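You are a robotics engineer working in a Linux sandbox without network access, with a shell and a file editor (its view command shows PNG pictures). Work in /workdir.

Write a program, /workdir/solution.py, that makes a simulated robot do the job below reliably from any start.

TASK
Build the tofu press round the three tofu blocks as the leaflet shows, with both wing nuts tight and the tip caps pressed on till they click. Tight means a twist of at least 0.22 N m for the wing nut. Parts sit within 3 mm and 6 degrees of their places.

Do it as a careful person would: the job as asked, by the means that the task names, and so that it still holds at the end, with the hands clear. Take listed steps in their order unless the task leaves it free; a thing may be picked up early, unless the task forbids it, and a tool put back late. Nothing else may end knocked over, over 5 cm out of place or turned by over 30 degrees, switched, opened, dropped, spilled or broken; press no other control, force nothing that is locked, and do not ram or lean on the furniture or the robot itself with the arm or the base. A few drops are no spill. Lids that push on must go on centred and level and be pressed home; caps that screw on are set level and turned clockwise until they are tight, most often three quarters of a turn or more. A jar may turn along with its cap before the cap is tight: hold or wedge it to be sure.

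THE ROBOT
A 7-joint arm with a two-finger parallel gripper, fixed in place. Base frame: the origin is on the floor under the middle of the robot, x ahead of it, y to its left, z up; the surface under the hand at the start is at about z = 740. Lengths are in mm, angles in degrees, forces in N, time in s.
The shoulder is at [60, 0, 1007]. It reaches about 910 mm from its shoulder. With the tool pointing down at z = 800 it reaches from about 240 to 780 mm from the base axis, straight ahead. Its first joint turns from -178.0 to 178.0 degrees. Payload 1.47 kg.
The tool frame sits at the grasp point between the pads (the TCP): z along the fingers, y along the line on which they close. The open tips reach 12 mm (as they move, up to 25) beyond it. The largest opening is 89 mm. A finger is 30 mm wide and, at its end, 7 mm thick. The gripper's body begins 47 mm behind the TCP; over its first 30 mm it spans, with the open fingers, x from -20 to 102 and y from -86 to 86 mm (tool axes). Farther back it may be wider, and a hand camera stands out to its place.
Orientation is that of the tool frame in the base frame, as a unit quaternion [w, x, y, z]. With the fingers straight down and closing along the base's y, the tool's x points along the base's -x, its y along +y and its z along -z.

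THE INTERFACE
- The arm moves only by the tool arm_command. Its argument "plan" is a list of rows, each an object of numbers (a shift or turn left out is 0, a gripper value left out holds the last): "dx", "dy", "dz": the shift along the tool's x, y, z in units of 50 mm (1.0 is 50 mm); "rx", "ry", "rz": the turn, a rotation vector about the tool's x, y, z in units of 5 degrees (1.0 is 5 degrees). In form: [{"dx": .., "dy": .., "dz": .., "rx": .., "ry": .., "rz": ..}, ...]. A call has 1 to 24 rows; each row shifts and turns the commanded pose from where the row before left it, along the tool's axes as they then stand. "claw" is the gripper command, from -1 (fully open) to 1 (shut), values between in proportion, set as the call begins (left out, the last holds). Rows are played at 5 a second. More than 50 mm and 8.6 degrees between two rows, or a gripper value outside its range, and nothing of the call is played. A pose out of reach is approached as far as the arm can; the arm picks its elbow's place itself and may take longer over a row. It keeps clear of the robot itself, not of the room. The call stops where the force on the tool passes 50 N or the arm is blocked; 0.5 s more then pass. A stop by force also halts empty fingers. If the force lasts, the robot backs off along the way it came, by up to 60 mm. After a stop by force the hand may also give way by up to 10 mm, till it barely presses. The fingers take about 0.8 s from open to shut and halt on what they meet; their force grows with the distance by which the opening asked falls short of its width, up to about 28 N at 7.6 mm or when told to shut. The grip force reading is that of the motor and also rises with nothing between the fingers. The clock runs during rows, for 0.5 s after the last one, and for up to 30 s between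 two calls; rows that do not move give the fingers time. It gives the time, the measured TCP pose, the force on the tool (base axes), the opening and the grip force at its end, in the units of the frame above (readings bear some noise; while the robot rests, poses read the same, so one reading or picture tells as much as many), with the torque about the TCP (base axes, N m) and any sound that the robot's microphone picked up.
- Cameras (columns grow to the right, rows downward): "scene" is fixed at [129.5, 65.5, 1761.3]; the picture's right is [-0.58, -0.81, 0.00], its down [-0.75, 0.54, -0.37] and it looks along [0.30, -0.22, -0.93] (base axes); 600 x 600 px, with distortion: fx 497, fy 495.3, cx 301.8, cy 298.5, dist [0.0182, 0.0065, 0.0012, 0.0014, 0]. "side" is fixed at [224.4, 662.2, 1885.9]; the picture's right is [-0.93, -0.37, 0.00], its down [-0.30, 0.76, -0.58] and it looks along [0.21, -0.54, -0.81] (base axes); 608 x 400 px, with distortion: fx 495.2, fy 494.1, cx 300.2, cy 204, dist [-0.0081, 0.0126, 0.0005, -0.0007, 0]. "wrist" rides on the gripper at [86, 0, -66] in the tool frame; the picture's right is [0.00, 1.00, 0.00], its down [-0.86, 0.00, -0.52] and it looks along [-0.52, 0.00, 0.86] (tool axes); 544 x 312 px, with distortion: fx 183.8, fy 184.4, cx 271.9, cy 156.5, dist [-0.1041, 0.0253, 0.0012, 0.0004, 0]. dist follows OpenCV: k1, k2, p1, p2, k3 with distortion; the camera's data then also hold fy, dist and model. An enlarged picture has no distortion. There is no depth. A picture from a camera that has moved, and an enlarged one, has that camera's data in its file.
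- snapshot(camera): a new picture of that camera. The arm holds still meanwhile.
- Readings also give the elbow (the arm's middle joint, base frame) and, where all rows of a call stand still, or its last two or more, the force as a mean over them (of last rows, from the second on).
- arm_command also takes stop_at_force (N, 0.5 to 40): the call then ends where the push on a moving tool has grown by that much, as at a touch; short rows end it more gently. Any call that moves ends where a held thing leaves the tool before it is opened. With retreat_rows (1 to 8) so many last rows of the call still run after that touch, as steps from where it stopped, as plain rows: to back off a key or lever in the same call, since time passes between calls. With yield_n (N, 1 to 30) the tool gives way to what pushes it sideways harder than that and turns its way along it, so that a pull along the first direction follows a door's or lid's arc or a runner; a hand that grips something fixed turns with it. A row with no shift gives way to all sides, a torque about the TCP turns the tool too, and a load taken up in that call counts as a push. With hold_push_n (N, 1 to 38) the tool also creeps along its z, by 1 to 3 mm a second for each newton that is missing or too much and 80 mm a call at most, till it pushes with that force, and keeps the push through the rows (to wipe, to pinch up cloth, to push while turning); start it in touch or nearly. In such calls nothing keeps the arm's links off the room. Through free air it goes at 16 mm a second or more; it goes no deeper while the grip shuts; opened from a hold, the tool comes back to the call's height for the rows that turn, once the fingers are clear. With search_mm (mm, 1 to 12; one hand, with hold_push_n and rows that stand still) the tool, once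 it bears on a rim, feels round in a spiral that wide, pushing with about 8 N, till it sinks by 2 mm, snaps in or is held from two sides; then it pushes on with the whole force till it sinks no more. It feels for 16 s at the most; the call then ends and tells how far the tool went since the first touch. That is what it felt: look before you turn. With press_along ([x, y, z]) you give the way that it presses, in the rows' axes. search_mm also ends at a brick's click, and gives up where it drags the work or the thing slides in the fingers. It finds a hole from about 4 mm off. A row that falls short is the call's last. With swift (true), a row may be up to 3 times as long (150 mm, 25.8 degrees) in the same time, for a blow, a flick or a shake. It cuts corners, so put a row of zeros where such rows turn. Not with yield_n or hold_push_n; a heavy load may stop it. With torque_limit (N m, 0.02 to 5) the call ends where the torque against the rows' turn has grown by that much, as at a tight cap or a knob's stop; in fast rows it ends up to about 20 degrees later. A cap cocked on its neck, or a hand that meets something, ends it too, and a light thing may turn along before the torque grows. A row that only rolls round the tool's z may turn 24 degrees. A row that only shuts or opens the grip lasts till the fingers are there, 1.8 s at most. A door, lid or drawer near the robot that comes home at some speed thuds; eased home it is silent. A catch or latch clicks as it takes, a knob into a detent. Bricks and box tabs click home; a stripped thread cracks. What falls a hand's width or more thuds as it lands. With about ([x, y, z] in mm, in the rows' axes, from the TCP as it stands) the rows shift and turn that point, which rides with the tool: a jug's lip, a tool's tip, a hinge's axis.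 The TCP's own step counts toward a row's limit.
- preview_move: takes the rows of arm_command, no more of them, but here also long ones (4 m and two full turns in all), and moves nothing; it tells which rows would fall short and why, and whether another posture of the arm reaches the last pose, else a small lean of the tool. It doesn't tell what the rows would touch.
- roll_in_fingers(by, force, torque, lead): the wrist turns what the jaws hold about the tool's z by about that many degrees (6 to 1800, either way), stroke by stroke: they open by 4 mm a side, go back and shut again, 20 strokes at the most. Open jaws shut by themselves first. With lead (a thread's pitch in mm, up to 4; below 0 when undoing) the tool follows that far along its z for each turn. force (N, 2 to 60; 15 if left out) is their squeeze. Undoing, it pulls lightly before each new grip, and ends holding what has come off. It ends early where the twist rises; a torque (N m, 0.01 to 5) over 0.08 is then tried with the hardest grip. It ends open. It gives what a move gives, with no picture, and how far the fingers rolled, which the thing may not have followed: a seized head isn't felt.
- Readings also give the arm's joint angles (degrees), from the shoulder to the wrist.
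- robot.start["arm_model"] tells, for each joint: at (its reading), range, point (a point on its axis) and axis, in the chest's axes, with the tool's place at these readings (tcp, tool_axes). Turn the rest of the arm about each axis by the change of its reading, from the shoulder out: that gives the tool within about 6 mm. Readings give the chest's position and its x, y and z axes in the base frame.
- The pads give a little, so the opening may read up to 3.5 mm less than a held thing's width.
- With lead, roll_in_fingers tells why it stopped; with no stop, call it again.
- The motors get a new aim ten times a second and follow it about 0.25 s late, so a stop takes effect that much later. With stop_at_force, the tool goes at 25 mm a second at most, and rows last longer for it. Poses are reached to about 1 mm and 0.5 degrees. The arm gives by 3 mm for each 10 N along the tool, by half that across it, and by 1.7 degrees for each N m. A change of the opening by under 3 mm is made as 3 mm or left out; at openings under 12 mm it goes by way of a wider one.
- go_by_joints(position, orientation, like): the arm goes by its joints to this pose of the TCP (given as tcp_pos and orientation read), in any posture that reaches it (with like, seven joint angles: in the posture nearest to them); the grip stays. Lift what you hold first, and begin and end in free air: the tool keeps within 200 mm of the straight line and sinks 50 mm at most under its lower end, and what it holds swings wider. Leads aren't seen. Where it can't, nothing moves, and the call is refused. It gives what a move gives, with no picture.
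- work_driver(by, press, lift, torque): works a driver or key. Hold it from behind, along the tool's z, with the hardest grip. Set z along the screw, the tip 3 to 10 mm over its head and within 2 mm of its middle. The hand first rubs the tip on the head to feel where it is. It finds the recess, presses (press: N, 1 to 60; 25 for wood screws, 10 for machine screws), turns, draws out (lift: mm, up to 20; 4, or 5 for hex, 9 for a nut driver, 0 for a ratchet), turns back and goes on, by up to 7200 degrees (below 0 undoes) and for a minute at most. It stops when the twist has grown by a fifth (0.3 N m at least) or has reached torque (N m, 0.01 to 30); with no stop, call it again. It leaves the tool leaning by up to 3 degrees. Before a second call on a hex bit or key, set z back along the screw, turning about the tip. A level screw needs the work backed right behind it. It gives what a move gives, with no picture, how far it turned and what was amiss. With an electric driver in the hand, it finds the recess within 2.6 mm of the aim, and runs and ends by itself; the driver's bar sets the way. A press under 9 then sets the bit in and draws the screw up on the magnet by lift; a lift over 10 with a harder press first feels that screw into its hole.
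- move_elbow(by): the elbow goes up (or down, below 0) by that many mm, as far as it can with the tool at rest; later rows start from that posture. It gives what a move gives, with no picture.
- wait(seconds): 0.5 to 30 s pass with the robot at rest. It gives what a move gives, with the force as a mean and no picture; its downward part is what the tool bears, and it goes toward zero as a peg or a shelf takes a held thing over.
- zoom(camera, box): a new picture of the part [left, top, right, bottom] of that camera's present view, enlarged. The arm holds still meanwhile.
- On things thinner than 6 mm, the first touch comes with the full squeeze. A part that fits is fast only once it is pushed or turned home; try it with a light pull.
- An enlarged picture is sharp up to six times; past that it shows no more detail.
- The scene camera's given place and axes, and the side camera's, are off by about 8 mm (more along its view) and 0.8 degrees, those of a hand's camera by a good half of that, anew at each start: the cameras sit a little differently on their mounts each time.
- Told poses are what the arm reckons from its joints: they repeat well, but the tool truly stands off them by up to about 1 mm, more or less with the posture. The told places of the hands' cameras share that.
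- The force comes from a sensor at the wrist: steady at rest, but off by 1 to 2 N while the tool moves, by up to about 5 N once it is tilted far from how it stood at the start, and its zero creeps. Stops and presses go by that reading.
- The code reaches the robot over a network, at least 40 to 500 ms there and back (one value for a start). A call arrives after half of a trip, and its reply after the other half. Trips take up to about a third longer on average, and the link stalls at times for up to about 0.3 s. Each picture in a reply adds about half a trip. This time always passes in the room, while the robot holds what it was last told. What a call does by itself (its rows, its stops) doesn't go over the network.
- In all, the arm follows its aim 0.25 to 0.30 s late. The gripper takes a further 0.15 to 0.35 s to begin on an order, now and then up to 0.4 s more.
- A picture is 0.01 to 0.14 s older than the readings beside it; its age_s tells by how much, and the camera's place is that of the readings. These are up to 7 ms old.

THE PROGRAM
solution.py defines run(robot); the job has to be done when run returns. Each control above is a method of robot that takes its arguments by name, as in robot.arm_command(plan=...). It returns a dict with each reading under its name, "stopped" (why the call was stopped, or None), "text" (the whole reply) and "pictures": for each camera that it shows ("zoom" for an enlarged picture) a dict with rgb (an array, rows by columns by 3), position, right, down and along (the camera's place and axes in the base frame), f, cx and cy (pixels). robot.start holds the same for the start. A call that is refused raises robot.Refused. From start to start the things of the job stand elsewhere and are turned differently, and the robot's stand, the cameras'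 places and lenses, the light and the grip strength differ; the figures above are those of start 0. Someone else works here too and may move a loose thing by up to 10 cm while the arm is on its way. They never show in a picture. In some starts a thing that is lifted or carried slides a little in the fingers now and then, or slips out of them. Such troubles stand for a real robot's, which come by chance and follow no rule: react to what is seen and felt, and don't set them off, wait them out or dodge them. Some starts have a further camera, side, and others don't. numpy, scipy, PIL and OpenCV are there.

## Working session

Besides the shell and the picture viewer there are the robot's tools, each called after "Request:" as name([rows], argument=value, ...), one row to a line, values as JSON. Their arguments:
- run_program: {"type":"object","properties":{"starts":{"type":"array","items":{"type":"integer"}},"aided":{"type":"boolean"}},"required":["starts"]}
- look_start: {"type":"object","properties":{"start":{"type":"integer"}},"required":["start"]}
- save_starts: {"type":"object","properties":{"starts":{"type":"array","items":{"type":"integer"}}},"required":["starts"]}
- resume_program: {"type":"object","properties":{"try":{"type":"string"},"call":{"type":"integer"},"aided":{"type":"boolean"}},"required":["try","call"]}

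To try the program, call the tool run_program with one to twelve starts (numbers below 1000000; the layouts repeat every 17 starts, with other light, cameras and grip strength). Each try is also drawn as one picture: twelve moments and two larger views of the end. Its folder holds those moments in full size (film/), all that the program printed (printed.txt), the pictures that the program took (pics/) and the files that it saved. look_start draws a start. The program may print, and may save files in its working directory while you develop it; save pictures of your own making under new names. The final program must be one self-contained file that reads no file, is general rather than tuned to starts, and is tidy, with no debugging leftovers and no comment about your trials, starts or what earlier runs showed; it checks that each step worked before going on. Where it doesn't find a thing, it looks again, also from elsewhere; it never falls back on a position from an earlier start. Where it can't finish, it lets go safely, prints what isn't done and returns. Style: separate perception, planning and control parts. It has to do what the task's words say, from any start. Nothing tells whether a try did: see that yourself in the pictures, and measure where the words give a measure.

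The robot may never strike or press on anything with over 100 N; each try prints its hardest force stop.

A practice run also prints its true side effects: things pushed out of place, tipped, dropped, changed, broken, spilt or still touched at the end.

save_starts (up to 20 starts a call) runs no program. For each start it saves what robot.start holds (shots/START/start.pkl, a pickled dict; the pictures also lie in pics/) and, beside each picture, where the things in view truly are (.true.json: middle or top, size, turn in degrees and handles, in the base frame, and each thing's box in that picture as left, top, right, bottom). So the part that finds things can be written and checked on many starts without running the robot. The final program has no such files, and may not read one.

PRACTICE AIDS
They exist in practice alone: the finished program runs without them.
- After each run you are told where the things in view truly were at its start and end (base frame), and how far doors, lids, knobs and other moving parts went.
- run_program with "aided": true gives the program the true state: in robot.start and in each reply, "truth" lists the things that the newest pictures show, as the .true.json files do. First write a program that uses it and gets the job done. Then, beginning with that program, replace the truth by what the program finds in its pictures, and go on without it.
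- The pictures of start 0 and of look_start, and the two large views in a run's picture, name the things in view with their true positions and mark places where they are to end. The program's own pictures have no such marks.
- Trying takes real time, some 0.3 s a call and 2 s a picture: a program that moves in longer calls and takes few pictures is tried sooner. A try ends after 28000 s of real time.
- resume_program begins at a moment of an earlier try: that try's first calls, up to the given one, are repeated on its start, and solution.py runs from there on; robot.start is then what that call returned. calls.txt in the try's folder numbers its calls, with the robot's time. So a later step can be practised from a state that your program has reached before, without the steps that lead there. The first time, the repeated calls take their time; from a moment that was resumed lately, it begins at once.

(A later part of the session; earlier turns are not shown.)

```bash
cd /workdir && cat solution.py && wc -l src/*.py tools/* && ls runs
```

```text
import sys; sys.path.insert(0,'/workdir/tools')
import dev
from dev import *
def then(b):
    def close_on(part,width):
        a=b.arm; out=[]
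        for d in (1,2,2.5,3,3.5,4,4.5,5,5.5,6):
            a.grip(width-d); s=(d,round(width-a.opening,1),a.squeeze); a.rest(); out.append(s+(a.squeeze,)); a.grip(width+4)
            if s[2]>5.3: break
        print(width,out); a.grip(width+12); a.move(a.aim@pose(-60*Z)); raise Setback('x')
    b.close_on=close_on; H=list(TOFU.holds)
    for h in H[:2]:
        TOFU.holds=[h]; grasps_of.cache_clear()
        for i in range(2):
            try: part,views=b.fetch(TOFU); b.pick(part,views,TOFU.places[0])
            except Setback as e:
                if str(e)=='x': break
def run(robot): dev.main(robot,dev.resumed('015_start22',int([l for l in open('/workdir/runs/015_start22/log.txt') if '== tofu' in l][0].split()[-3]),then))
    238 src/a_geometry.py
    265 src/b_parts.py
    164 src/c_fit.py
    250 src/d_detect.py
    246 src/e_plan.py
     44 src/explore.py
    206 src/f_grasp.py
    169 src/g_control.py
    204 src/h_search.py
    177 src/i_job.py
      0 tools/__pycache__
     28 tools/bundle.py
     11 tools/cal2.py
     26 tools/colours.py
     35 tools/det.py
     21 tools/det0.py
     83 tools/dev.py
     53 tools/dim_parts.py
     32 tools/dims.py
     19 tools/dump.py
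     10 tools/exp2.py
     39 tools/grasp.py
     11 tools/hand.py
     21 tools/leaf.py
     28 tools/load.py
     28 tools/measure.py
     39 tools/measure2.py
     14 tools/montage.py
     24 tools/ref.py
     27 tools/resid.py
      3 tools/sel.sh
     17 tools/why.py
   2532 totalwc: tools/__pycache__: Is a directory
```

```bash
cd /workdir && cat src/a_geometry.py src/b_parts.py
```

```text
"""Builds the tofu press round the three tofu blocks, in the order of the leaflet.

The file has five parts: geometry and part models, perception, planning, control, and the job.
Lengths are in mm and angles in degrees. A pose is a 4 x 4 matrix in the robot's base frame.
"""
import functools
import itertools
from dataclasses import dataclass, field

import cv2
import numpy as np
from scipy.spatial.transform import Rotation

# ======================================================================================
# Geometry
# ======================================================================================

X, Y, Z = np.eye(3)


def unit(v):
    v = np.asarray(v, float)
    return v / np.maximum(np.linalg.norm(v, axis=-1, keepdims=True), 1e-12)


def wrap(angle, period=360.0):
    return (angle + period / 2) % period - period / 2


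def turn(axis, angle):
    """The rotation matrix for a turn about an axis."""
    return cv2.Rodrigues(unit(axis) * np.radians(angle))[0]


def turn_vector(rotation):
    """The rotation vector of a matrix, in degrees."""
    return np.degrees(Rotation.from_matrix(rotation[:3, :3]).as_rotvec())


def turn_between(a, b):
    """The least rotation that takes direction a to direction b."""
    axis = np.cross(a, b)
    return turn(axis if np.linalg.norm(axis) > 1e-9 else np.cross(a, np.roll(a, 1)), angle_between(a, b))


def angle_between(a, b):
    return float(np.degrees(np.arccos(np.clip(unit(a) @ unit(b), -1, 1))))


def heading(v):
    return float(np.degrees(np.arctan2(v[1], v[0])))


def pose(position=(0, 0, 0), rotation=None):
    result = np.eye(4)
    result[:3, 3] = position
    if rotation is not None:
        result[:3, :3] = rotation
    return result


def inverse(frame):
    return pose(-frame[:3, :3].T @ frame[:3, 3], frame[:3, :3].T)


def apply(frame, points):
    return np.asarray(points, float) @ frame[:3, :3].T + frame[:3, 3]


def shifted(frame, shift):
    return pose(frame[:3, 3] + shift, frame[:3, :3])


def nudged(frame, step):
    """A pose shifted by step[:3] and turned about its own origin by step[3:] (radians)."""
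    return pose(frame[:3, 3] + step[:3], cv2.Rodrigues(np.array(step[3:6], float))[0] @ frame[:3, :3])


def gap(a, b):
    """How far two poses lie apart: (mm, degrees)."""
    chord = np.linalg.norm(a[:3, :3] - b[:3, :3]) / np.sqrt(8)
    return float(np.linalg.norm(a[:3, 3] - b[:3, 3])), float(np.degrees(2 * np.arcsin(min(chord, 1))))


def grid(*axes):
    return np.stack(np.meshgrid(*axes, indexing="ij"), -1).reshape(-1, len(axes)).astype(float)


def spaced(low, high, step):
    return np.linspace(low, high, max(2, int(np.ceil((high - low) / step)) + 1))


class Shape:
    """A rigid shape: convex solids, and sample points on the edges that a camera can see.

    An edge sample is a row: point, tangent, the normals of its two faces, the radius by which the
    edge is rounded, its side (+1 or -1 on the outline of a cylinder, else 0) and its weight.
    """

    def __init__(self, spacing):
        self.spacing = spacing
        self.edges = np.zeros((0, 15))
        self.solids = []
        self.corners, self.cores = np.zeros((2, 0, 3))

    def _add(self, points, tangent, first, second, radius=0.0, side=0.0, weight=1.0):
        rows = np.zeros((len(points), 15))
        rows[:, 0:3], rows[:, 3:6], rows[:, 6:9], rows[:, 9:12] = points, tangent, first, second
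        rows[:, 12:] = radius, side, weight
        self.edges = np.vstack([self.edges, rows])

    def _along(self, a, b):
        count = max(1, int(round(np.linalg.norm(b - a) / self.spacing)))
        return a + np.outer((np.arange(count) + 0.5) / count, b - a)

    def _solid(self, normals, corners):
        normals = np.asarray(normals, float)
        self.solids.append((normals, (corners @ normals.T).max(0)))
        self.corners, self.cores = np.vstack([self.corners, corners]), np.vstack([self.cores, corners.mean(0)])

    def line(self, a, b, first, second, radius=0.0, weight=1.0):
        a, b = np.asarray(a, float), np.asarray(b, float)
        inset = radius * (first + second) / (1 + first @ second)
        self._add(self._along(a, b) - inset, unit(b - a), first, second, radius, 0, weight)
        return self

    def ring(self, centre, radius, first, second, rounding=0.0, weight=1.0):
        """A circular edge about z between two faces, given by their slopes (90 looks up, 0 outward)."""
        count = max(8, 2 * int(np.pi * radius / min(self.spacing, 2.0)))
        angles = 2 * np.pi * (np.arange(count) + 0.5) / count
        out = np.stack([np.cos(angles), np.sin(angles), 0 * angles], 1)
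        a, b = (np.cos(slope) * out + np.sin(slope) * Z for slope in np.radians([first, second]))
        self._add(centre + radius * out - rounding * (a + b), np.cross(Z, out), a, b, rounding, 0, weight)
        return self

    def flank(self, x, y, radius, low, high, weight=1.0):
        """The outline of an upright round side."""
        for side in (-1, 1):
            self._add(self._along(np.array([x, y, low]), np.array([x, y, high])), Z, X, X, radius, side, weight)
        return self

    def rod(self, x, y, radius, low, high, weight=1.0):
        """An upright cylinder, without the rings at its ends."""
        self.flank(x, y, radius, low + 0.5, high - 0.5, weight)
        out = np.array([turn(Z, a)[:, 0] for a in range(0, 360, 30)])
        corners = np.vstack([radius * out @ turn(Z, 15) + [x, y, z] for z in (low, high)])
        self._solid(np.vstack([out, Z, -Z]), corners)
        return self

    def block(self, low, high):
        """A box that is solid but shows no edges of its own."""
        self._solid(np.vstack([np.eye(3), -np.eye(3)]), grid(*zip(low, high)))
        return self

    def slab(self, outline, low, high, rounding=0.0, weight=1.0, solid=False, skip=()):
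        """An outline in x and z (anticlockwise), drawn out along y from low to high."""
        points = np.array([[x, 0, z] for x, z in outline], float)
        sides = unit(np.roll(points, -1, 0) - points)
        normals = np.cross(Y, sides)
        for i, (a, b) in enumerate(zip(points, np.roll(points, -1, 0))):
            if i in skip:
                continue
            self.line(a + low * Y, b + low * Y, normals[i], -Y, rounding, weight)
            self.line(a + high * Y, b + high * Y, normals[i], Y, rounding, weight)
            if sides[i] @ normals[i - 1] < -0.9:
                self.line(a + low * Y, a + high * Y, normals[i - 1], normals[i], rounding, weight)
        if solid:
            self._solid(np.vstack([normals, Y, -Y]), np.vstack([points + low * Y, points + high * Y]))
        return self

    def box(self, a, b, rounding=0.0, weight=1.0):
        (x0, y0, z0), (x1, y1, z1) = np.minimum(a, b), np.maximum(a, b)
        self.slab([(x0, z0), (x1, z0), (x1, z1), (x0, z1)], y0, y1, rounding, weight)
        return self.block((x0, y0, z0), (x1, y1, z1))

    def bounds(self):
        return np.array([self.corners.min(0), self.corners.max(0)])

    def planes(self):
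        """The normals and offsets of all faces, and the index of each solid's first face."""
        normals, offsets = zip(*self.solids)
        return np.vstack(normals), np.concatenate(offsets), np.cumsum([0] + [len(o) for o in offsets[:-1]])

    def skin(self):
        """Points spread over the shape's edges and round sides."""
        limb = self.edges[self.edges[:, 13] > 0]
        sides = [limb[:, :3] + limb[:, 12:13] * turn(Z, a)[:, 0] for a in range(0, 360, 60)]
        return np.vstack([self.corners, self.edges[self.edges[:, 13] == 0, :3]] + sides)

    def hull(self):
        """The skin, and points spread over the faces as well."""
        points, inside = [self.skin], grid(*[spaced(low, high, 6) for low, high in self.bounds.T])
        for normals, offsets in self.solids:
            beyond = inside @ normals.T - offsets
            near = np.abs(beyond.max(1) + 3) <= 3.01
            points.append((inside - normals[beyond.argmax(1)] * beyond.max(1, keepdims=True))[near])
        return np.vstack(points)

    def distance(self, points):
        """About how far points (in the shape's frame) lie outside it; below 0 inside."""
        normals, offsets, firsts = self.planes
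        return np.maximum.reduceat(normals @ points.T - offsets[:, None], firsts).min(0)

    def touches(self, points, margin):
        """Whether any of the points (in the shape's frame) comes nearer than a margin."""
        near = points[((points > self.bounds[0] - margin) & (points < self.bounds[1] + margin)).all(1)]
        return len(near) > 0 and self.distance(near).min() < margin

    def hides(self, eye, points, grow=-0.35):
        """Which points the shape hides from the eye (all in the shape's frame)."""
        normals, offsets, firsts = self.planes
        rate = normals @ (eye - points).T + 1e-9
        meet = ((offsets + grow)[:, None] - normals @ points.T) / rate
        enter = np.maximum.reduceat(np.where(rate < 0, meet, 0), firsts)
        leave = np.minimum.reduceat(np.where(rate > 0, meet, 1), firsts)
        return (enter < leave).any(0)

    def seen_from(self, eye):
        """The visible edge samples: points, tangents, outward directions, weights, and which are outline."""
        e = self.edges
        point, tangent, first, second, side = e[:, 0:3], e[:, 3:6], e[:, 6:9], e[:, 9:12], e[:, 13]
        sight = unit(eye - point)
        a, b = (first * sight).sum(1), (second * sight).sum(1)
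        across = unit(np.cross(tangent, sight))
        middle = unit(first + second)
        across *= np.where(side != 0, side, np.where((across * middle).sum(1) < 0, -1, 1))[:, None]
        outline = (side != 0) | (np.minimum(a, b) < 0.0)
        point = point + e[:, 12:13] * np.where(outline[:, None], across, middle)
        seen = ((side != 0) | (np.maximum(a, b) > 0.06)) & (np.abs((tangent * sight).sum(1)) < 0.96)
        sharp = np.where(side[:, None] != 0, point, e[:, 0:3] + 1.4 * e[:, 12:13] * middle)
        seen[seen] = ~self.hides(eye, sharp[seen])
        weight = e[:, 14] * np.linalg.norm(np.cross(tangent, sight), axis=1)
        weight *= np.where(outline | ((first * second).sum(1) > 0.99), 1.0, 0.35)
        return point[seen], tangent[seen], across[seen], weight[seen], outline[seen]
from a_geometry import *  # BUILD-DROP

# ======================================================================================
# Models: the hand, the parts of the press, and where the leaflet puts them
# ======================================================================================

WIDEST = 88.8
PAD_HALF_WIDTH, PAD_LENGTH = 15.0, 37.0
CAMERA_MOUNT = pose((86.5, 0, -66.6), [[0, -0.856, -0.517], [1, 0, 0], [0, -0.517, 0.856]])

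# Heights and distances in the frame of the press, whose origin is the middle of its underside.
FLOOR, POST_X, SHOULDER, POST_TOP = 16.0, 98.0, 100.0, 150.0
WALL_X, WALL_Y, TOFU_PITCH = 58.0, 34.0, 33.0
MAT_THICKNESS = 10.0


def tip_depth(opening):
    """How far the finger tips reach beyond the TCP: they swing on links of 55 mm."""
    return np.sqrt(55.0 ** 2 - (opening / 2 - 8.9) ** 2) - 30.2


def gripper_shape(opening, whole=True):
    """The whole hand, or just its fingers, in the tool frame. All but the fingers has some room to spare."""
    return _gripper_shape(round(float(opening)), whole)


@functools.lru_cache(maxsize=None)
def _gripper_shape(opening, whole):
    shape, inner, tip = Shape(8), opening / 2, tip_depth(opening)
    for side in (-1, 1):
        shape.box((-16, side * inner, tip - 38), (16, side * (inner + 6.8), tip))
        shape.box((-8.5, side * (inner + 6), tip - 40), (8.5, side * (inner + 15), tip - 7.5))
        shape.box((-18, side * min(inner + 2, 25), -50), (18, side * (inner + 21), tip - 38))
        shape.box((-12, side * (inner + 20), -90), (12, side * (58 + 0.75 * inner), tip - 47))
    if whole:
        shape.spacing = 20
        shape.box((-22, -57, -77), (22, 57, -45.5))
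        shape.slab([(-42, -155), (42, -155), (33, -75), (-33, -75)], -57, 57, solid=True)
        shape.slab([(30, -145), (119, -105), (104, -61), (72, -66), (30, -118)], -17, 17, solid=True)
    return shape


def base_shape():
    shape = Shape(6).block((-125, -75, 0), (125, 75, FLOOR))
    for side in (-1, 1):
        shape.box((-125, side * 75, 0), (125, side * 70.3, 20), 0.4, 0.5)
        shape.box((side * 125, -75, 0), (side * 120.3, 75, 20), 0.4, 0.5)
    shape.spacing = 3
    for side in (-1, 1):
        x = side * POST_X
        shape.rod(x, 0, 6.9, FLOOR, SHOULDER, 0.4).ring((x, 0, SHOULDER - 0.4), 6.9, 90, 0, 0.3)
        shape.rod(x, 0, 3.9, SHOULDER, POST_TOP - 1).ring((x, 0, POST_TOP), 3.0, 90, 90)
        shape.rod(side * 40, 0, 2.9, FLOOR, 21).ring((side * 40, 0, 21.5), 2.9, 90, 0, 0.8)
        for y in (-WALL_Y, WALL_Y):
            shape.box((side * 75.6, y - 9.4, FLOOR), (side * 80, y + 9.4, 27), 0.4)
            for cheek in (-1, 1):
                shape.box((side * 75.6, y + cheek * 5.5, FLOOR), (side * 65.3, y + cheek * 9.4, 27), 0.4)
    return shape


def plate_shape():
    shape = Shape(3).box((-52, -28, -5), (52, 28, 5), 0.3)
    for x, y, face in itertools.product(range(-40, 41, 16), (-16, 0, 16), (-1, 1)):
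        shape.ring((x, y, 5 * face), 3.5 if abs(x) == 40 and y == 0 else 1.7, 90 * face, 90 * face, weight=0.5)
    return shape


def wall_shape(half_length, slot_x, up):
    """A wall with two slots to half its height, which open upward (up 1) or downward (-1)."""
    inner, outer = slot_x - 5.6, slot_x + 5.6
    half = [(half_length, -30), (half_length, 30), (outer, 30), (outer, -0.4), (inner, -0.4), (inner, 30)]
    outline = half + [(-x, z) for x, z in half[::-1]]
    shape = Shape(3.3).slab([(up * x, up * z) for x, z in outline], -5, 5, 0.4)
    for left, right, top in ((-half_length, half_length, -0.4), (-half_length, -outer, 30),
                             (-inner, inner, 30), (outer, half_length, 30)):
        low, high = sorted((-30 * up, top * up))
        shape.block((left, -5, low), (right, 5, high))
    return shape


def bar_shape():
    shape = Shape(4).box((-113, -14, -6), (113, 14, 6), 0.4)
    for side, face in itertools.product((-1, 1), repeat=2):
        shape.ring((side * POST_X, 0, 6 * face), 4.7, 90 * face, 90 * face)
    return shape


def washer_shape():
    shape = Shape(2).rod(0, 0, 12.05, -3.5, 3.5).block((-8, -8, -4), (8, 8, 4))
    for face in (-1, 1):
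        shape.ring((0, 0, 3.5 * face), 12.05, 90 * face, 0).ring((0, 0, 3.4 * face), 4.45, 90 * face, 90 * face)
    return shape


def nut_shape():
    shape = Shape(1.9).rod(0, 0, 9, -10, 2.2).ring((0, 0, 2.7), 9, 90, 0, 0.6).ring((0, 0, -10), 9, -90, 0, 0.6)
    shape.ring((0, 0, 2.1), 4.3, 90, 90).ring((0, 0, -9.8), 4.3, -90, -90)
    wing = [(8.5, -8), (19.8, -3.8), (20.6, 7.3), (18.6, 9.6), (13.4, 9.9), (8.5, 2.6)]
    for outline in (wing, [(-x, z) for x, z in wing[::-1]]):
        shape.slab(outline, -1.9, 1.9, 0.3, solid=True, skip=[5])
    return shape


def cap_shape():
    """The closed end is chamfered and the open end is sharp; the outline there tells them apart."""
    shape = Shape(2).rod(0, 0, 7.8, -8, 7).block((-4.5, -4.5, 0), (4.5, 4.5, 8))
    shape.ring((0, 0, 7), 7.8, 45, 0).ring((0, 0, 8), 6.5, 90, 45).ring((0, 0, -8), 7.8, -90, 0)
    return shape.ring((0, 0, 8), 5.8, 90, 90, weight=0.4).ring((0, 0, -8), 5.6, -90, -90, weight=0.4)


def leaflet_shape():
    """The leaflet's board in the plane of x and y, with the prop behind it."""
    return Shape(12).slab([(-150, 0), (-25, -216), (150, 0)], -211, 211, solid=True, skip=[0, 1]).line(
        (-150, -211, 0), (-150, 211, 0), Z, -X).line((150, -211, 0), (150, 211, 0), Z, X)


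def rack_shape():
    """The ribs that carry the bar (at -x) and the walls on one of the mats, in that mat's frame."""
    shape = Shape(5).box((-140, -64, 5), (-100, -56, 13)).box((-140, 56, 5), (-100, 64, 13))
    for x, side in itertools.product((-60, 0, 60, 120), (-1, 1)):
        shape.box((x + side * 6, -24, 5), (x + side * 10, 24, 13))
    return shape


@dataclass(eq=False)
class Hold:
    """A way to take a part: the line on which the fingers close, the width, and the face they touch."""

    axis: np.ndarray
    width: float
    face: np.ndarray
    depths: tuple
    offsets: tuple


def flat_hold(axis, width, low, high, depths, offsets):
    return Hold(axis, width, grid(*[spaced(a, b, 1.5) if a < b else [a] for a, b in zip(low, high)]),
                depths, offsets)


@dataclass(eq=False)
class Kind:
    """A kind of part, in a frame at its middle with z up as it is built in.

    rests: the directions that can point up when it lies on a level face, the handiest first
    leans: the same when it leans on a mat's edge
    entry: from how high above its place it has to go straight down
    grain: the step in which it is searched for
    slides: heights above its place at which it is guided well enough to be let go
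    """

    name: str
    shape: Shape
    colour: str
    places: list
    holds: list
    rests: tuple
    entry: float
    grain: float
    slides: tuple = (0,)
    leans: tuple = ()
    reversible: bool = False
    round: bool = False
    on_post: bool = False

    @property
    def radius(self):
        return float(np.linalg.norm(self.shape.corners, axis=1).max())

    def below(self, rotation):
        """How far the part reaches below its middle when it is turned so."""
        return float(-(self.shape.corners @ rotation[2, :3]).min())

    def righted(self, frame):
        """Of the poses that look alike, the one whose z points up the most."""
        return frame @ pose(rotation=turn(Y, 180)) if self.reversible and frame[2, 2] < 0 else frame

    def twins(self):
        """The turns that leave the part as it is."""
        flips = [np.eye(3), turn(Y, 180)][:1 + self.reversible]
        return [pose(rotation=turn(Z, a) @ flip) for flip in flips for a in (0, 180)]

    def ups(self, rest):
        """The directions in the part that are as good as a given one."""
        return np.unique([np.round(twin[:3, :3] @ rest, 3) + 0 for twin in self.twins()], axis=0)

    def squared(self, frame):
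        """The same pose of a round part, with its y level."""
        return frame @ pose(rotation=turn(Z, heading(frame[2, :3]) * self.round))

    def resting(self, frame):
        """The index of the rest that comes nearest to a pose."""
        return int(np.argmax([(self.ups(rest) @ self.squared(frame)[2, :3]).max() for rest in self.rests]))

    def levelled(self, frame):
        """The nearest pose in which the part rests on a level face."""
        ups = self.ups(self.rests[self.resting(frame)]) @ self.squared(frame)[:3, :3].T
        return pose(frame[:3, 3], turn_between(ups[ups[:, 2].argmax()], Z) @ frame[:3, :3])

    def mismatch(self, frame, other):
        """How far (mm) the part's surface lies apart in two poses, at the most."""
        if self.round:
            tilt = angle_between(frame[:3, 2], other[:3, 2])
            angle = min(tilt, 180 - tilt) if self.reversible else tilt
        else:
            angle = min(gap(frame @ twin, other)[1] for twin in self.twins())
        return gap(frame, other)[0] + self.radius * np.radians(angle)

    def error(self, frame, goal):
        """How far a pose is from a goal or from one that looks alike: (mm, degrees)."""
        if self.reversible and frame[:3, 2] @ goal[:3, 2] < 0:
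            frame = frame @ pose(rotation=turn(Y, 180))
        if self.on_post:
            return gap(frame, goal)[0], angle_between(frame[:3, 2], goal[:3, 2])
        return min(gap(frame @ pose(rotation=turn(Z, a)), goal) for a in (0, 180))


def on_posts(height):
    return [pose((side * POST_X, 0, height)) for side in (-1, 1)]


PLATE = Kind("drain plate", plate_shape(), "white", [pose((0, 0, FLOOR + 5))],
             [flat_hold(Y, 56, (-52, 0, -5), (52, 0, 5), (8.3, 7, 5.5), (0, 8, 16, 22, 28, 36))],
             rests=(Z,), entry=13, grain=5, reversible=True)
TOFU = Kind("tofu block", Shape(3).box((-15.5, -25, -21), (15.5, 25, 21), 1.7), "cream",
            [pose((x, 0, FLOOR + 31)) for x in (0, -TOFU_PITCH, TOFU_PITCH)],
            [flat_hold(Y, 50, (-15, 0, -20), (15, 0, 20), (32, 26, 20), (0, 4, 8)),
             flat_hold(X, 31, (0, -24, -20), (0, 24, 20), (32, 26, 20), (0, 6, 12)),
             flat_hold(Z, 42, (-15, -24, 0), (15, 24, 0), (32, 26, 20), (0, 6, 12))],
            rests=(Z, X, Y), entry=46, grain=4.5, leans=((0.35, 0, 0.94), (0, 0.25, 0.97)), reversible=True)
LONG_WALL = Kind("long wall", wall_shape(75, WALL_X, 1), "wood",
                 [pose((0, side * WALL_Y, FLOOR + 30)) for side in (-1, 1)],
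                 [flat_hold(Y, 10, (-52, 0, 0), (52, 0, 30), (20, 12, 8), (0, 8, 16, 26, 38)),
                  flat_hold(Z, 60, (-75, -5, 0), (75, 5, 0), (45, 30, 8.3), (0, 8, 25, 45, 60))],
                 rests=(Z, X, Y), entry=56, grain=5, slides=(0, 2.2, 4, 6))
SHORT_WALL = Kind("short wall", wall_shape(51, WALL_Y, -1), "dark wood",
                  [pose((side * WALL_X, 0, FLOOR + 30), turn(Z, 90)) for side in (-1, 1)],
                  [flat_hold(Y, 10, (-51, 0, 0), (51, 0, 30), (20, 12, 8), (0, 9, 19, 30, 38)),
                   flat_hold(Z, 60, (-51, -5, 0), (51, 5, 0), (30, 20, 8.3), (0, 8, 22, 36))],
                  rests=(Z, X, Y), entry=64, grain=5, slides=(0, 5, 10, 14, 16))
BLOCK = Kind("press block", Shape(4).box((-52, -28, -16), (52, 28, -5.5), 0.5).box((-45, -11, -5.5), (45, 11, 16), 0.6),
             "wood", [pose((0, 0, FLOOR + 68))],
             [flat_hold(Y, 22, (-45, 0, -5), (45, 0, 16), (17, 13, 9), (0, 8, 16, 24, 32))],
             rests=(Z, -Z), entry=13, grain=6)
BAR = Kind("cross bar", bar_shape(), "steel", [pose((0, 0, SHOULDER + 6))],
           [flat_hold(Y, 28, (-80, 0, -6), (80, 0, 6), (10, 8, 6, 4.5), (0, 12, 24, 40, 60))],
           rests=(Z, Y), entry=55, grain=7, leans=((0, 0.45, 0.9),), reversible=True)
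WASHER = Kind("nylon washer", washer_shape(), "white", on_posts(SHOULDER + 16),
              [flat_hold(Y, 24, (0, 0, -3), (0, 0, 3), (5.6, 4.5, 3.2, 2), (0, 4, 7, 10))],
              rests=(Z, X), entry=43, grain=2.5, slides=(0, 3, 8, 16, 24), leans=((0.68, 0, 0.73),),
              reversible=True, round=True, on_post=True)
NUT = Kind("wing nut", nut_shape(), "brass", on_posts(SHOULDER + 30),
           [flat_hold(X, 41.1, (0, 0, -3), (0, 0, 7.5), (13, 10, 7, 4, 2), (0, 4, 7, 10)),
            flat_hold(Y, 18, (0, 0, -9), (0, 0, 2), (10, 7.5, 4), (0, 4, 8)),
            flat_hold(Z, 20, (-12, 0, 0), (12, 0, 0), (7, 4), (0,))],
           rests=(Z, Y, -Z), entry=35, grain=3, slides=(8, 13, 18), leans=((0.5, 0, 0.87), (0, 0.5, 0.87)), on_post=True)
CAP = Kind("tip cap", cap_shape(), "black", on_posts(POST_TOP - 4),
           [flat_hold(Y, 16, (0, 0, -7), (0, 0, 6.5), (11, 9, 6.5, 4.5, 2.5), (0, 4, 7, 10)),
            flat_hold(Z, 16, (-5, -5, 0), (5, 5, 0), (11, 8, 5), (0, 4, 8))],
           rests=(Z, X, -Z), entry=18, grain=2.5, round=True, on_post=True)

LEAFLET_ORDER = (PLATE, TOFU, LONG_WALL, SHORT_WALL, BLOCK, BAR, WASHER, NUT, CAP)
BASE = Kind("base", base_shape(), "slate", [], [], rests=(Z,), entry=0, grain=9)
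MAT = Kind("mat", Shape(10).box((-160, -125, -5), (160, 125, 5), 0.5), "mat", [], [], rests=(Z,), entry=0, grain=12)
LEAFLET = Kind("leaflet", leaflet_shape(), "paper", [], [], rests=((0.866, 0, 0.5),), entry=0, grain=18)
```

```bash
cd /workdir && cat src/g_control.py src/h_search.py
```

```text
from f_grasp import *  # BUILD-DROP

# ======================================================================================
# Control: the arm, the gripper and the wrist camera
# ======================================================================================


class Setback(Exception):
    """A step did not work out."""


class Arm:
    """Moves the tool. It keeps track of the commanded pose, from which the rows of a call count."""

    def __init__(self, robot):
        self.robot, self.state = robot, robot.start
        self.aim = self.tool

    @property
    def tool(self):
        return pose(self.state["tcp_pos"], Rotation.from_quat(np.roll(self.state["orientation"], -1)).as_matrix())

    @property
    def joints(self):
        return np.array(self.state["joint angles"], float)

    @property
    def opening(self):
        return float(self.state["grip_width"])

    @property
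    def squeeze(self):
        return float(self.state["grasp_force"])

    @property
    def force(self):
        return np.array(self.state.get("mean force", self.state["wrist_force"]), float)

    @property
    def twist(self):
        return float(np.array(self.state["torque"]) @ -self.tool[:3, 2])

    def heard(self, sound):
        return sound in self.state["text"].lower()

    @staticmethod
    def _rows(start, goal, speed, spin):
        shift, rotation = goal[:3, 3] - start[:3, 3], turn_vector(start[:3, :3].T @ goal[:3, :3])
        angle = np.linalg.norm(rotation)
        count = int(np.ceil(max(np.linalg.norm(shift) / (speed / 5), angle / (spin / 5), 1)))
        rows = []
        for i in range(count):
            local = shift @ start[:3, :3] @ turn(rotation, angle * i / count)
            values = np.concatenate([local / 50, rotation / 5]) / count
            rows.append(dict(zip(("dx", "dy", "dz", "rx", "ry", "rz"), values.tolist())))
        return rows

    def move(self, *goals, speed=120.0, spin=35.0, settle=2, **options):
        """Goes through poses in straight lines (mm and degrees a second). Returns why it stopped, if it did."""
        starts = (self.aim,) + goals[:-1]
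        rows = [row for a, b in zip(starts, goals) for row in self._rows(a, b, speed, spin)] + [{}] * settle
        for first in range(0, len(rows), 24):
            self.state = self.robot.arm_command(plan=rows[first:first + 24], **options)
            if self.state["stopped"]:
                break
        tool, goal = self.tool, goals[-1]
        line = unit(goal[:3, 3] - starts[-1][:3, 3])
        if self.state["stopped"] and set(options) == {"stop_at_force"}:
            self.aim = shifted(goal, line * (line @ (tool[:3, 3] - goal[:3, 3])))
        elif self.state["stopped"] or {"hold_push_n", "yield_n"} & set(options):
            self.aim = tool
        elif np.linalg.norm(self.force) > 4 or gap(starts[-1], goal)[0] < 1.5:
            self.aim = goal
        else:
            error = np.concatenate([tool[:3, 3] - goal[:3, 3], np.radians(turn_vector(tool @ inverse(goal)))])
            self.aim = nudged(goal, error * (0.5 if np.linalg.norm(error[:3]) < 1.2 else 0.9))
        return self.state["stopped"]

    def settle_at(self, goal, tolerance=0.25):
        """Goes to a pose exactly. The joints stick over short ways, so each new try takes a run-up."""
        target = goal
        for attempt in range(4):
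            run_up = shifted(target, turn(Z, 100 * attempt) @ [2, 0, 3])
            self.move(run_up, target, speed=40)
            error = apply(goal - self.tool, grid((-30, 30), (-30, 30), [40]))
            if np.abs(error[:, :2]).max() < tolerance:
                return

    def travel(self, world, goal, part=None, load=None):
        """Goes to a pose by a clear way; the load is the pose in the tool frame of a part that is carried."""
        way = plan_way(world, self.joints, goal, self.opening, load, part)
        if way is None:
            raise Setback("there is no clear way")
        for tool, joints in way:
            orientation = np.roll(Rotation.from_matrix(tool[:3, :3]).as_quat(), 1)
            try:
                self.state = self.robot.go_by_joints(position=tool[:3, 3].tolist(), orientation=orientation.tolist(),
                                                     like=joints.tolist())
                self.aim = self.tool
            except self.robot.Refused:
                between = [world.kinematics.forward(posture)[0] for posture in np.linspace(self.joints, joints, 9)[1:-1]]
                self.move(*between, tool)
            if self.state["stopped"] or gap(self.tool, tool)[0] > 10:
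                raise Setback(self.state["stopped"] or "the arm fell short")

    def grip(self, opening):
        claw = float(np.clip(1 - 2 * opening / WIDEST, -1, 1))
        self.state = self.robot.arm_command(plan=[{}], claw=claw)

    def rest(self):
        self.state = self.robot.wait(seconds=0.5)


class Camera:
    """Takes enlarged pictures with the wrist camera."""

    FIELD = np.array([1.5, 0.85])
    SHARPEST = 6.0

    def __init__(self, arm):
        self.arm, self.mount, self.tint = arm, CAMERA_MOUNT, np.zeros(3)
        lens = arm.robot.start["pictures"]["wrist"]
        self.size = np.array(lens["rgb"].shape[1::-1], float)
        self.matrix = np.array([[lens["f"], 0, lens["cx"]], [0, lens.get("fy", lens["f"]), lens["cy"]], [0, 0, 1]])
        self.distortion = np.array(lens.get("dist", np.zeros(5)), float)
        self.offsets = []

    def _zoom(self, low, high):
        """The picture of a box given in undistorted picture coordinates at a depth of 1."""
        rays = grid(np.linspace(low[0], high[0], 3), np.linspace(low[1], high[1], 3), [1])
        pixels = cv2.projectPoints(rays, np.zeros(3), np.zeros(3), self.matrix, self.distortion)[0][:, 0]
        box = np.clip([pixels.min(0) - 1, pixels.max(0) + 1], 0, self.size)
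        return self.arm.robot.zoom(camera="wrist", box=box.ravel().tolist())["pictures"]["zoom"]

    def _tool_at(self, picture):
        """The tool's pose from the camera's told place, which is finer than the arm's reading."""
        axes = Rotation.from_matrix(np.transpose([picture["right"], picture["down"], picture["along"]]))
        tool = pose(picture["position"], axes.as_matrix()) @ inverse(CAMERA_MOUNT)
        if len(self.offsets) < 15:
            self.offsets.append(self.arm.tool[:3, 3] - tool[:3, 3])
        return shifted(tool, np.median(self.offsets, 0))

    def view(self, points=None, tiles=1):
        """A view that shows the given points (or all ahead of the fingers), pieced from so many pictures."""
        low, high = -self.FIELD, self.FIELD * [1, 0.2]
        if points is not None:
            local = apply(inverse(self.arm.tool @ self.mount), points)
            flat = np.clip(local[:, :2] / np.maximum(local[:, 2:], 5), -self.FIELD, self.FIELD)
            low, high = flat.min(0), flat.max(0)
        whole = self.size / self.matrix[0, 0]
        layouts = [np.array([across, down]) for across in range(1, tiles + 1) for down in range(1, tiles // across + 1)]
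        zooms = [min(self.SHARPEST, *(whole * layout / (high - low + 1e-6))) for layout in layouts]
        best = int(np.argmax([zoom * 0.97 ** layout.prod() for zoom, layout in zip(zooms, layouts)]))
        layout, span = layouts[best], np.minimum(whole * layouts[best] / zooms[best], 2 * self.FIELD)
        low = np.clip((low + high - span) / 2, -self.FIELD, self.FIELD - span)
        cells = grid(range(layout[0]), range(layout[1]))
        pictures = [self._zoom(low + span * cell / layout, low + span * (cell + 1) / layout) for cell in cells]
        rgb, focal, centre = pictures[0]["rgb"], pictures[0]["f"], (pictures[0]["cx"], pictures[0]["cy"])
        if len(pictures) > 1:
            focal = max(picture["f"] for picture in pictures)
            centre, size = -low * focal, (span * focal).astype(int)
            rgb = np.zeros((size[1], size[0], 3), np.uint8)
            for cell, picture in zip(cells, pictures):
                scale = focal / picture["f"]
                warp = np.column_stack([scale * np.eye(2), centre - scale * np.array([picture["cx"], picture["cy"]])])
                left, top = (size * cell / layout).astype(int)
                rgb[top:, left:] = cv2.warpAffine(picture["rgb"], warp, size.tolist(), flags=cv2.INTER_CUBIC,
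                                                  borderMode=cv2.BORDER_REPLICATE)[top:, left:]
        return View(rgb, focal, centre, self._tool_at(pictures[-1]), self.mount, self.arm.opening, self.tint)
from g_control import *  # BUILD-DROP

# ======================================================================================
# The job: looking for things
# ======================================================================================


def drum(centre, radius, heights):
    return np.array([centre + turn(Z, angle) @ [radius, 0, height] for angle in range(0, 360, 30) for height in heights])


class Scout:
    """Takes the wrist camera round and keeps the world up to date."""

    OVERVIEW_HEIGHT, PATCH_RADIUS = 470.0, 230.0

    def __init__(self, arm, world):
        self.arm, self.world, self.camera = arm, world, Camera(arm)

    def _bearing(self, point):
        return heading(self.world.kinematics.outward(point))

    def _view_from(self, tool, points, tiles):
        """A list with the view from a pose; it is empty if the hand can't get there."""
        try:
            if tool is None:
                return []
            self.arm.travel(self.world, tool)
        except Setback:
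            return []
        if self.arm.opening < WIDEST - 5:
            self.arm.grip(WIDEST)
        self.arm.rest()
        view = self.camera.view(points, tiles)
        view.screens += [(shape, frame) for shape, frame in self.world.fixtures if shape is LEAFLET.shape]
        return [view]

    def _views_round(self, target, distance, directions, points, tiles, subject=None):
        views = []
        for direction in directions:
            used = [view.camera[:3, 3] - target for view in views]
            views += self._view_from(plan_view(self.world, target, distance, direction, unlike=used, subject=subject),
                                     points, tiles)
        return views

    def _overview(self, bearing, aside=0):
        reach, pitch = (400, 27) if aside else (460, 45)
        position = self.world.kinematics.shoulder * [1, 1, 0] + turn(Z, bearing + aside) @ [reach, 0, self.world.table]
        tool = pose(position + self.OVERVIEW_HEIGHT * Z, pointing_down(bearing + aside / 2) @ turn(Y, pitch))
        return self._view_from(tool, None, 4)

    def _table(self, step, heights=(0,), radius=950):
        return self.world.spots(self.world.kinematics.shoulder, radius, step, heights)

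    def _spot_base(self, bearing):
        """Looks in one direction after another till the base is in view."""
        for aside in (0, 35, -35, 70, -70, 105, -105):
            for view in self._overview(bearing + aside):
                view.tint = mat_tint([view], self._table(10))
                for fit in find(BASE, [view], self._table(BASE.grain), play=3, least=FAIR):
                    eye = view.camera[:3, 3]
                    position = eye + (fit.frame[:3, 3] - eye) * (self.world.table - eye[2]) / (fit.frame[2, 3] - eye[2])
                    yield pose(position, turn(Z, heading(fit.frame[:3, 0])))

    def survey(self, bearing):
        """Finds the base, the camera's true mount, the mats, the leaflet and the parts."""
        world, camera = self.world, self.camera
        for world.base in self._spot_base(bearing):
            middle = world.base[:3, 3] + 50 * Z
            bearing = self._bearing(middle)
            overviews = [view for aside in (-28, 0, 28) for view in self._overview(bearing, aside)]
            outline, views = np.vstack([drum(middle, 150, [-45]), drum(middle, 115, [100])]), []
            for side, roll in ((-90, -150), (180, -75), (-90, 0), (90, 0), (180, 75), (90, 150)):
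                views += self._view_from(plan_view(world, middle, 370, leaning(bearing + side, 31), (roll, 0.7 * roll)),
                                         outline, 2)
            fit, mount = calibrate(views + overviews, world.base)
            if fit.edges > FAIR:
                break
        else:
            raise Setback("the base of the press was not found")
        world.base, world.table = fit.frame, fit.frame[2, 3] - 0.4
        camera.mount, camera.tint = mount, mat_tint(overviews, self._table(10))
        for view in overviews:
            view.tint = camera.tint
        self._find_furniture(overviews)
        mats, views = sorted((frame for _, frame in world.mats), key=lambda frame: gap(frame, self.arm.tool)[0]), []
        for mat in mats:
            views += self._patch_views(mat[:3, 3])
            self._find_rack(mat, views[-3:])
        self._collect(LEAFLET_ORDER, views, [mat[:3, 3] for mat in mats], self.PATCH_RADIUS)
        self._collect(LEAFLET_ORDER, overviews, [world.kinematics.shoulder], 950)

    def _find_furniture(self, overviews):
        world = self.world
        for fit in find(LEAFLET, [overviews[len(overviews) // 2]], self._table(LEAFLET.grain, radius=1100), play=2):
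            world.fixtures.append((LEAFLET.shape, judged(LEAFLET, fit.frame, overviews, (6, 4, 2, 1)).frame))
        for view in overviews:
            view.screens += world.fixtures
        for fit in find(MAT, overviews, self._table(MAT.grain), 2, least=FAIR):
            position = (*fit.frame[:2, 3], world.table + MAT_THICKNESS / 2)
            world.mats.append((MAT.shape, pose(position, turn(Z, heading(fit.frame[:3, 0])))))

    def _find_rack(self, mat, views):
        rack = rack_shape()
        fit = max((fit_shape(rack, mat @ twin, views, (3, 2, 1, 0.6), (mat @ twin, stiffness(1, 0.1))) for twin in MAT.twins()),
                  key=lambda fit: fit.edges)
        if fit.edges > 0.15:
            self.world.fixtures.append((rack, fit.frame))

    def _collect(self, kinds, views, centres, radius, heights=(0, MAT_THICKNESS)):
        """Adds to the world the parts that the views show round some points and that it still lacks."""
        world = self.world
        for kind in sorted(kinds, key=lambda kind: -kind.radius):
            if views and world.missing(kind):
                levels = heights + (MAT_THICKNESS + 8,) * (kind is BAR)
                spots = np.vstack([world.spots(centre, radius, kind.grain, levels) for centre in centres])
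                for fit in find(kind, views, spots, world.missing(kind), world.things() + world.fixtures[:1]):
                    world.parts.append(Part(kind, world.rested(kind, fit.frame)))

    def _patch_views(self, centre, turned=0):
        """Looks over a patch of the table from three sides."""
        target = np.append(centre[:2], self.world.table + MAT_THICKNESS)
        sides = [leaning(self._bearing(target) + side + turned, 21) for side in (90, 180, -90)]
        return self._views_round(target, 470, sides, drum(target, self.PATCH_RADIUS, (0, 30)), 4)

    def search(self, kind, near):
        """Looks for a missing part: round a point first, then farther and farther from it."""
        world, lacking = self.world, self.world.missing(kind)
        patches = self._table(260, radius=800)
        patches = patches[np.argsort(np.linalg.norm(patches - near, axis=1) + np.linalg.norm(patches - world.base[:3, 3], axis=1))]
        for i, centre in enumerate([near, near] + list(patches[:10])):
            heights = (0, MAT_THICKNESS) if i != 1 else (0, 10, 18, 27, 45, 70, 78, 100, 112)
            self._collect([kind], self._patch_views(centre, 45 * (i % 2)), [centre], self.PATCH_RADIUS, heights)
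            if world.missing(kind) < lacking:
                return
        raise Setback(f"the {kind.name} was not found")

    def _close_views(self, part, turned=0):
        kind, frame = part.kind, part.frame
        bearing, tilt = heading(frame[:3, 0]) + 50, 24
        if kind.round:
            bearing, tilt = (heading(frame[:3, 2]), 34) if abs(frame[2, 2]) < 0.5 else (self._bearing(frame[:3, 3]) + 90, 24)
        points = drum(frame[:3, 3], kind.radius + 12, (-kind.radius / 3, kind.radius / 3))
        sides = [leaning(bearing + side + turned, tilt) for side in (0, 180)]
        views = self._views_round(frame[:3, 3], 165 + kind.radius, sides, points, 1, part)
        for view in views:
            view.screens += self._near(part)
        return views

    def _near(self, part):
        return [(shape, frame) for shape, frame in self.world.things(part) if gap(frame, part.frame)[0] < 170]

    def inspect(self, part):
        """Measures a loose part from close by. Returns the views, or None if it is not there."""
        for turned in (0, 80):
            views = self._close_views(part, turned)
            if views:
                fit = polished(part.kind, part.frame, views, self.world.table)
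                if fit.score < SURE:
                    spots = self.world.spots(part.frame[:3, 3], 20, part.kind.grain, (0, MAT_THICKNESS))
                    fit = max([fit] + find(part.kind, views, spots, 1, self._near(part)), key=lambda fit: fit.score)
                if fit.score > GOOD:
                    part.frame = self.world.rested(part.kind, fit.frame)
                    return views
                if fit.score < FAIR / 2:
                    break
        return None

    def glance(self, part, views):
        """A last look from where the hand stands. Returns the part's pose, or None if it is no longer there."""
        kind = part.kind
        view = self.camera.view(apply(part.frame, kind.shape.corners * 1.2))
        view.screens += self._near(part)
        alone = judged(kind, part.frame, [view], (1.5, 1, 0.6), (part.frame, stiffness(0.2, 0.3)))
        if alone.edges < FAIR or kind.mismatch(alone.frame, part.frame) > 3:
            return None
        return self.world.rested(kind, fit_shape(kind.shape, part.frame, views + [view], (0.8, 0.5, 0.4),
                                                 (part.frame, stiffness(1, (0.03, 0.03, 1)))).frame)

    def held(self, part, load):
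        """Where a held part sits in the hand."""
        view = self.camera.view(apply(self.arm.tool @ load, part.kind.shape.corners * (1 + 12 / part.kind.radius)),
                                1 + 2 * (part.kind.radius > 50))
        return fit_in_hand(part.kind, load, view)

    def check_base(self, part=None, load=None):
        """Measures the base anew from where the hand stands. Returns whether it is still about where it was."""
        world = self.world
        view = self.camera.view(apply(world.base, BASE.shape.skin), 4)
        view.screens += [(other.kind.shape, other.frame) for other in world.parts if other.place is not None]
        view.screens += [(part.kind.shape, view.tool @ load)] if part else []
        fit = fit_shape(BASE.shape, world.base, [view], (2.5, 1.5, 1, 0.6, 0.4),
                        (world.base, stiffness((1, 1, 0.01), (0.002, 0.002, 0.3))))
        if fit.edges > FAIR:
            world.set_base(pose((*fit.frame[:2, 3], world.base[2, 3]), turn(Z, heading(fit.frame[:3, 0]))))
        return fit.edges > FAIR

    def examine(self, part):
        """Measures a part that has been put in its place or above it."""
        kind, views = part.kind, self._close_views(part)
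        starts = [shifted(part.frame, height * Z) @ pose(rotation=turn(Z, angle))
                  for height in np.arange(0, max(kind.slides) + 9, 3) for angle in ((0, -20, 20) if kind is NUT else (0,))]
        return max((judged(kind, start, views, (2, 1.5, 1, 0.6, 0.4), (start, stiffness(0.5, (0.5, 0.5, 5)))) for start in starts),
                   key=lambda fit: fit.edges)
```

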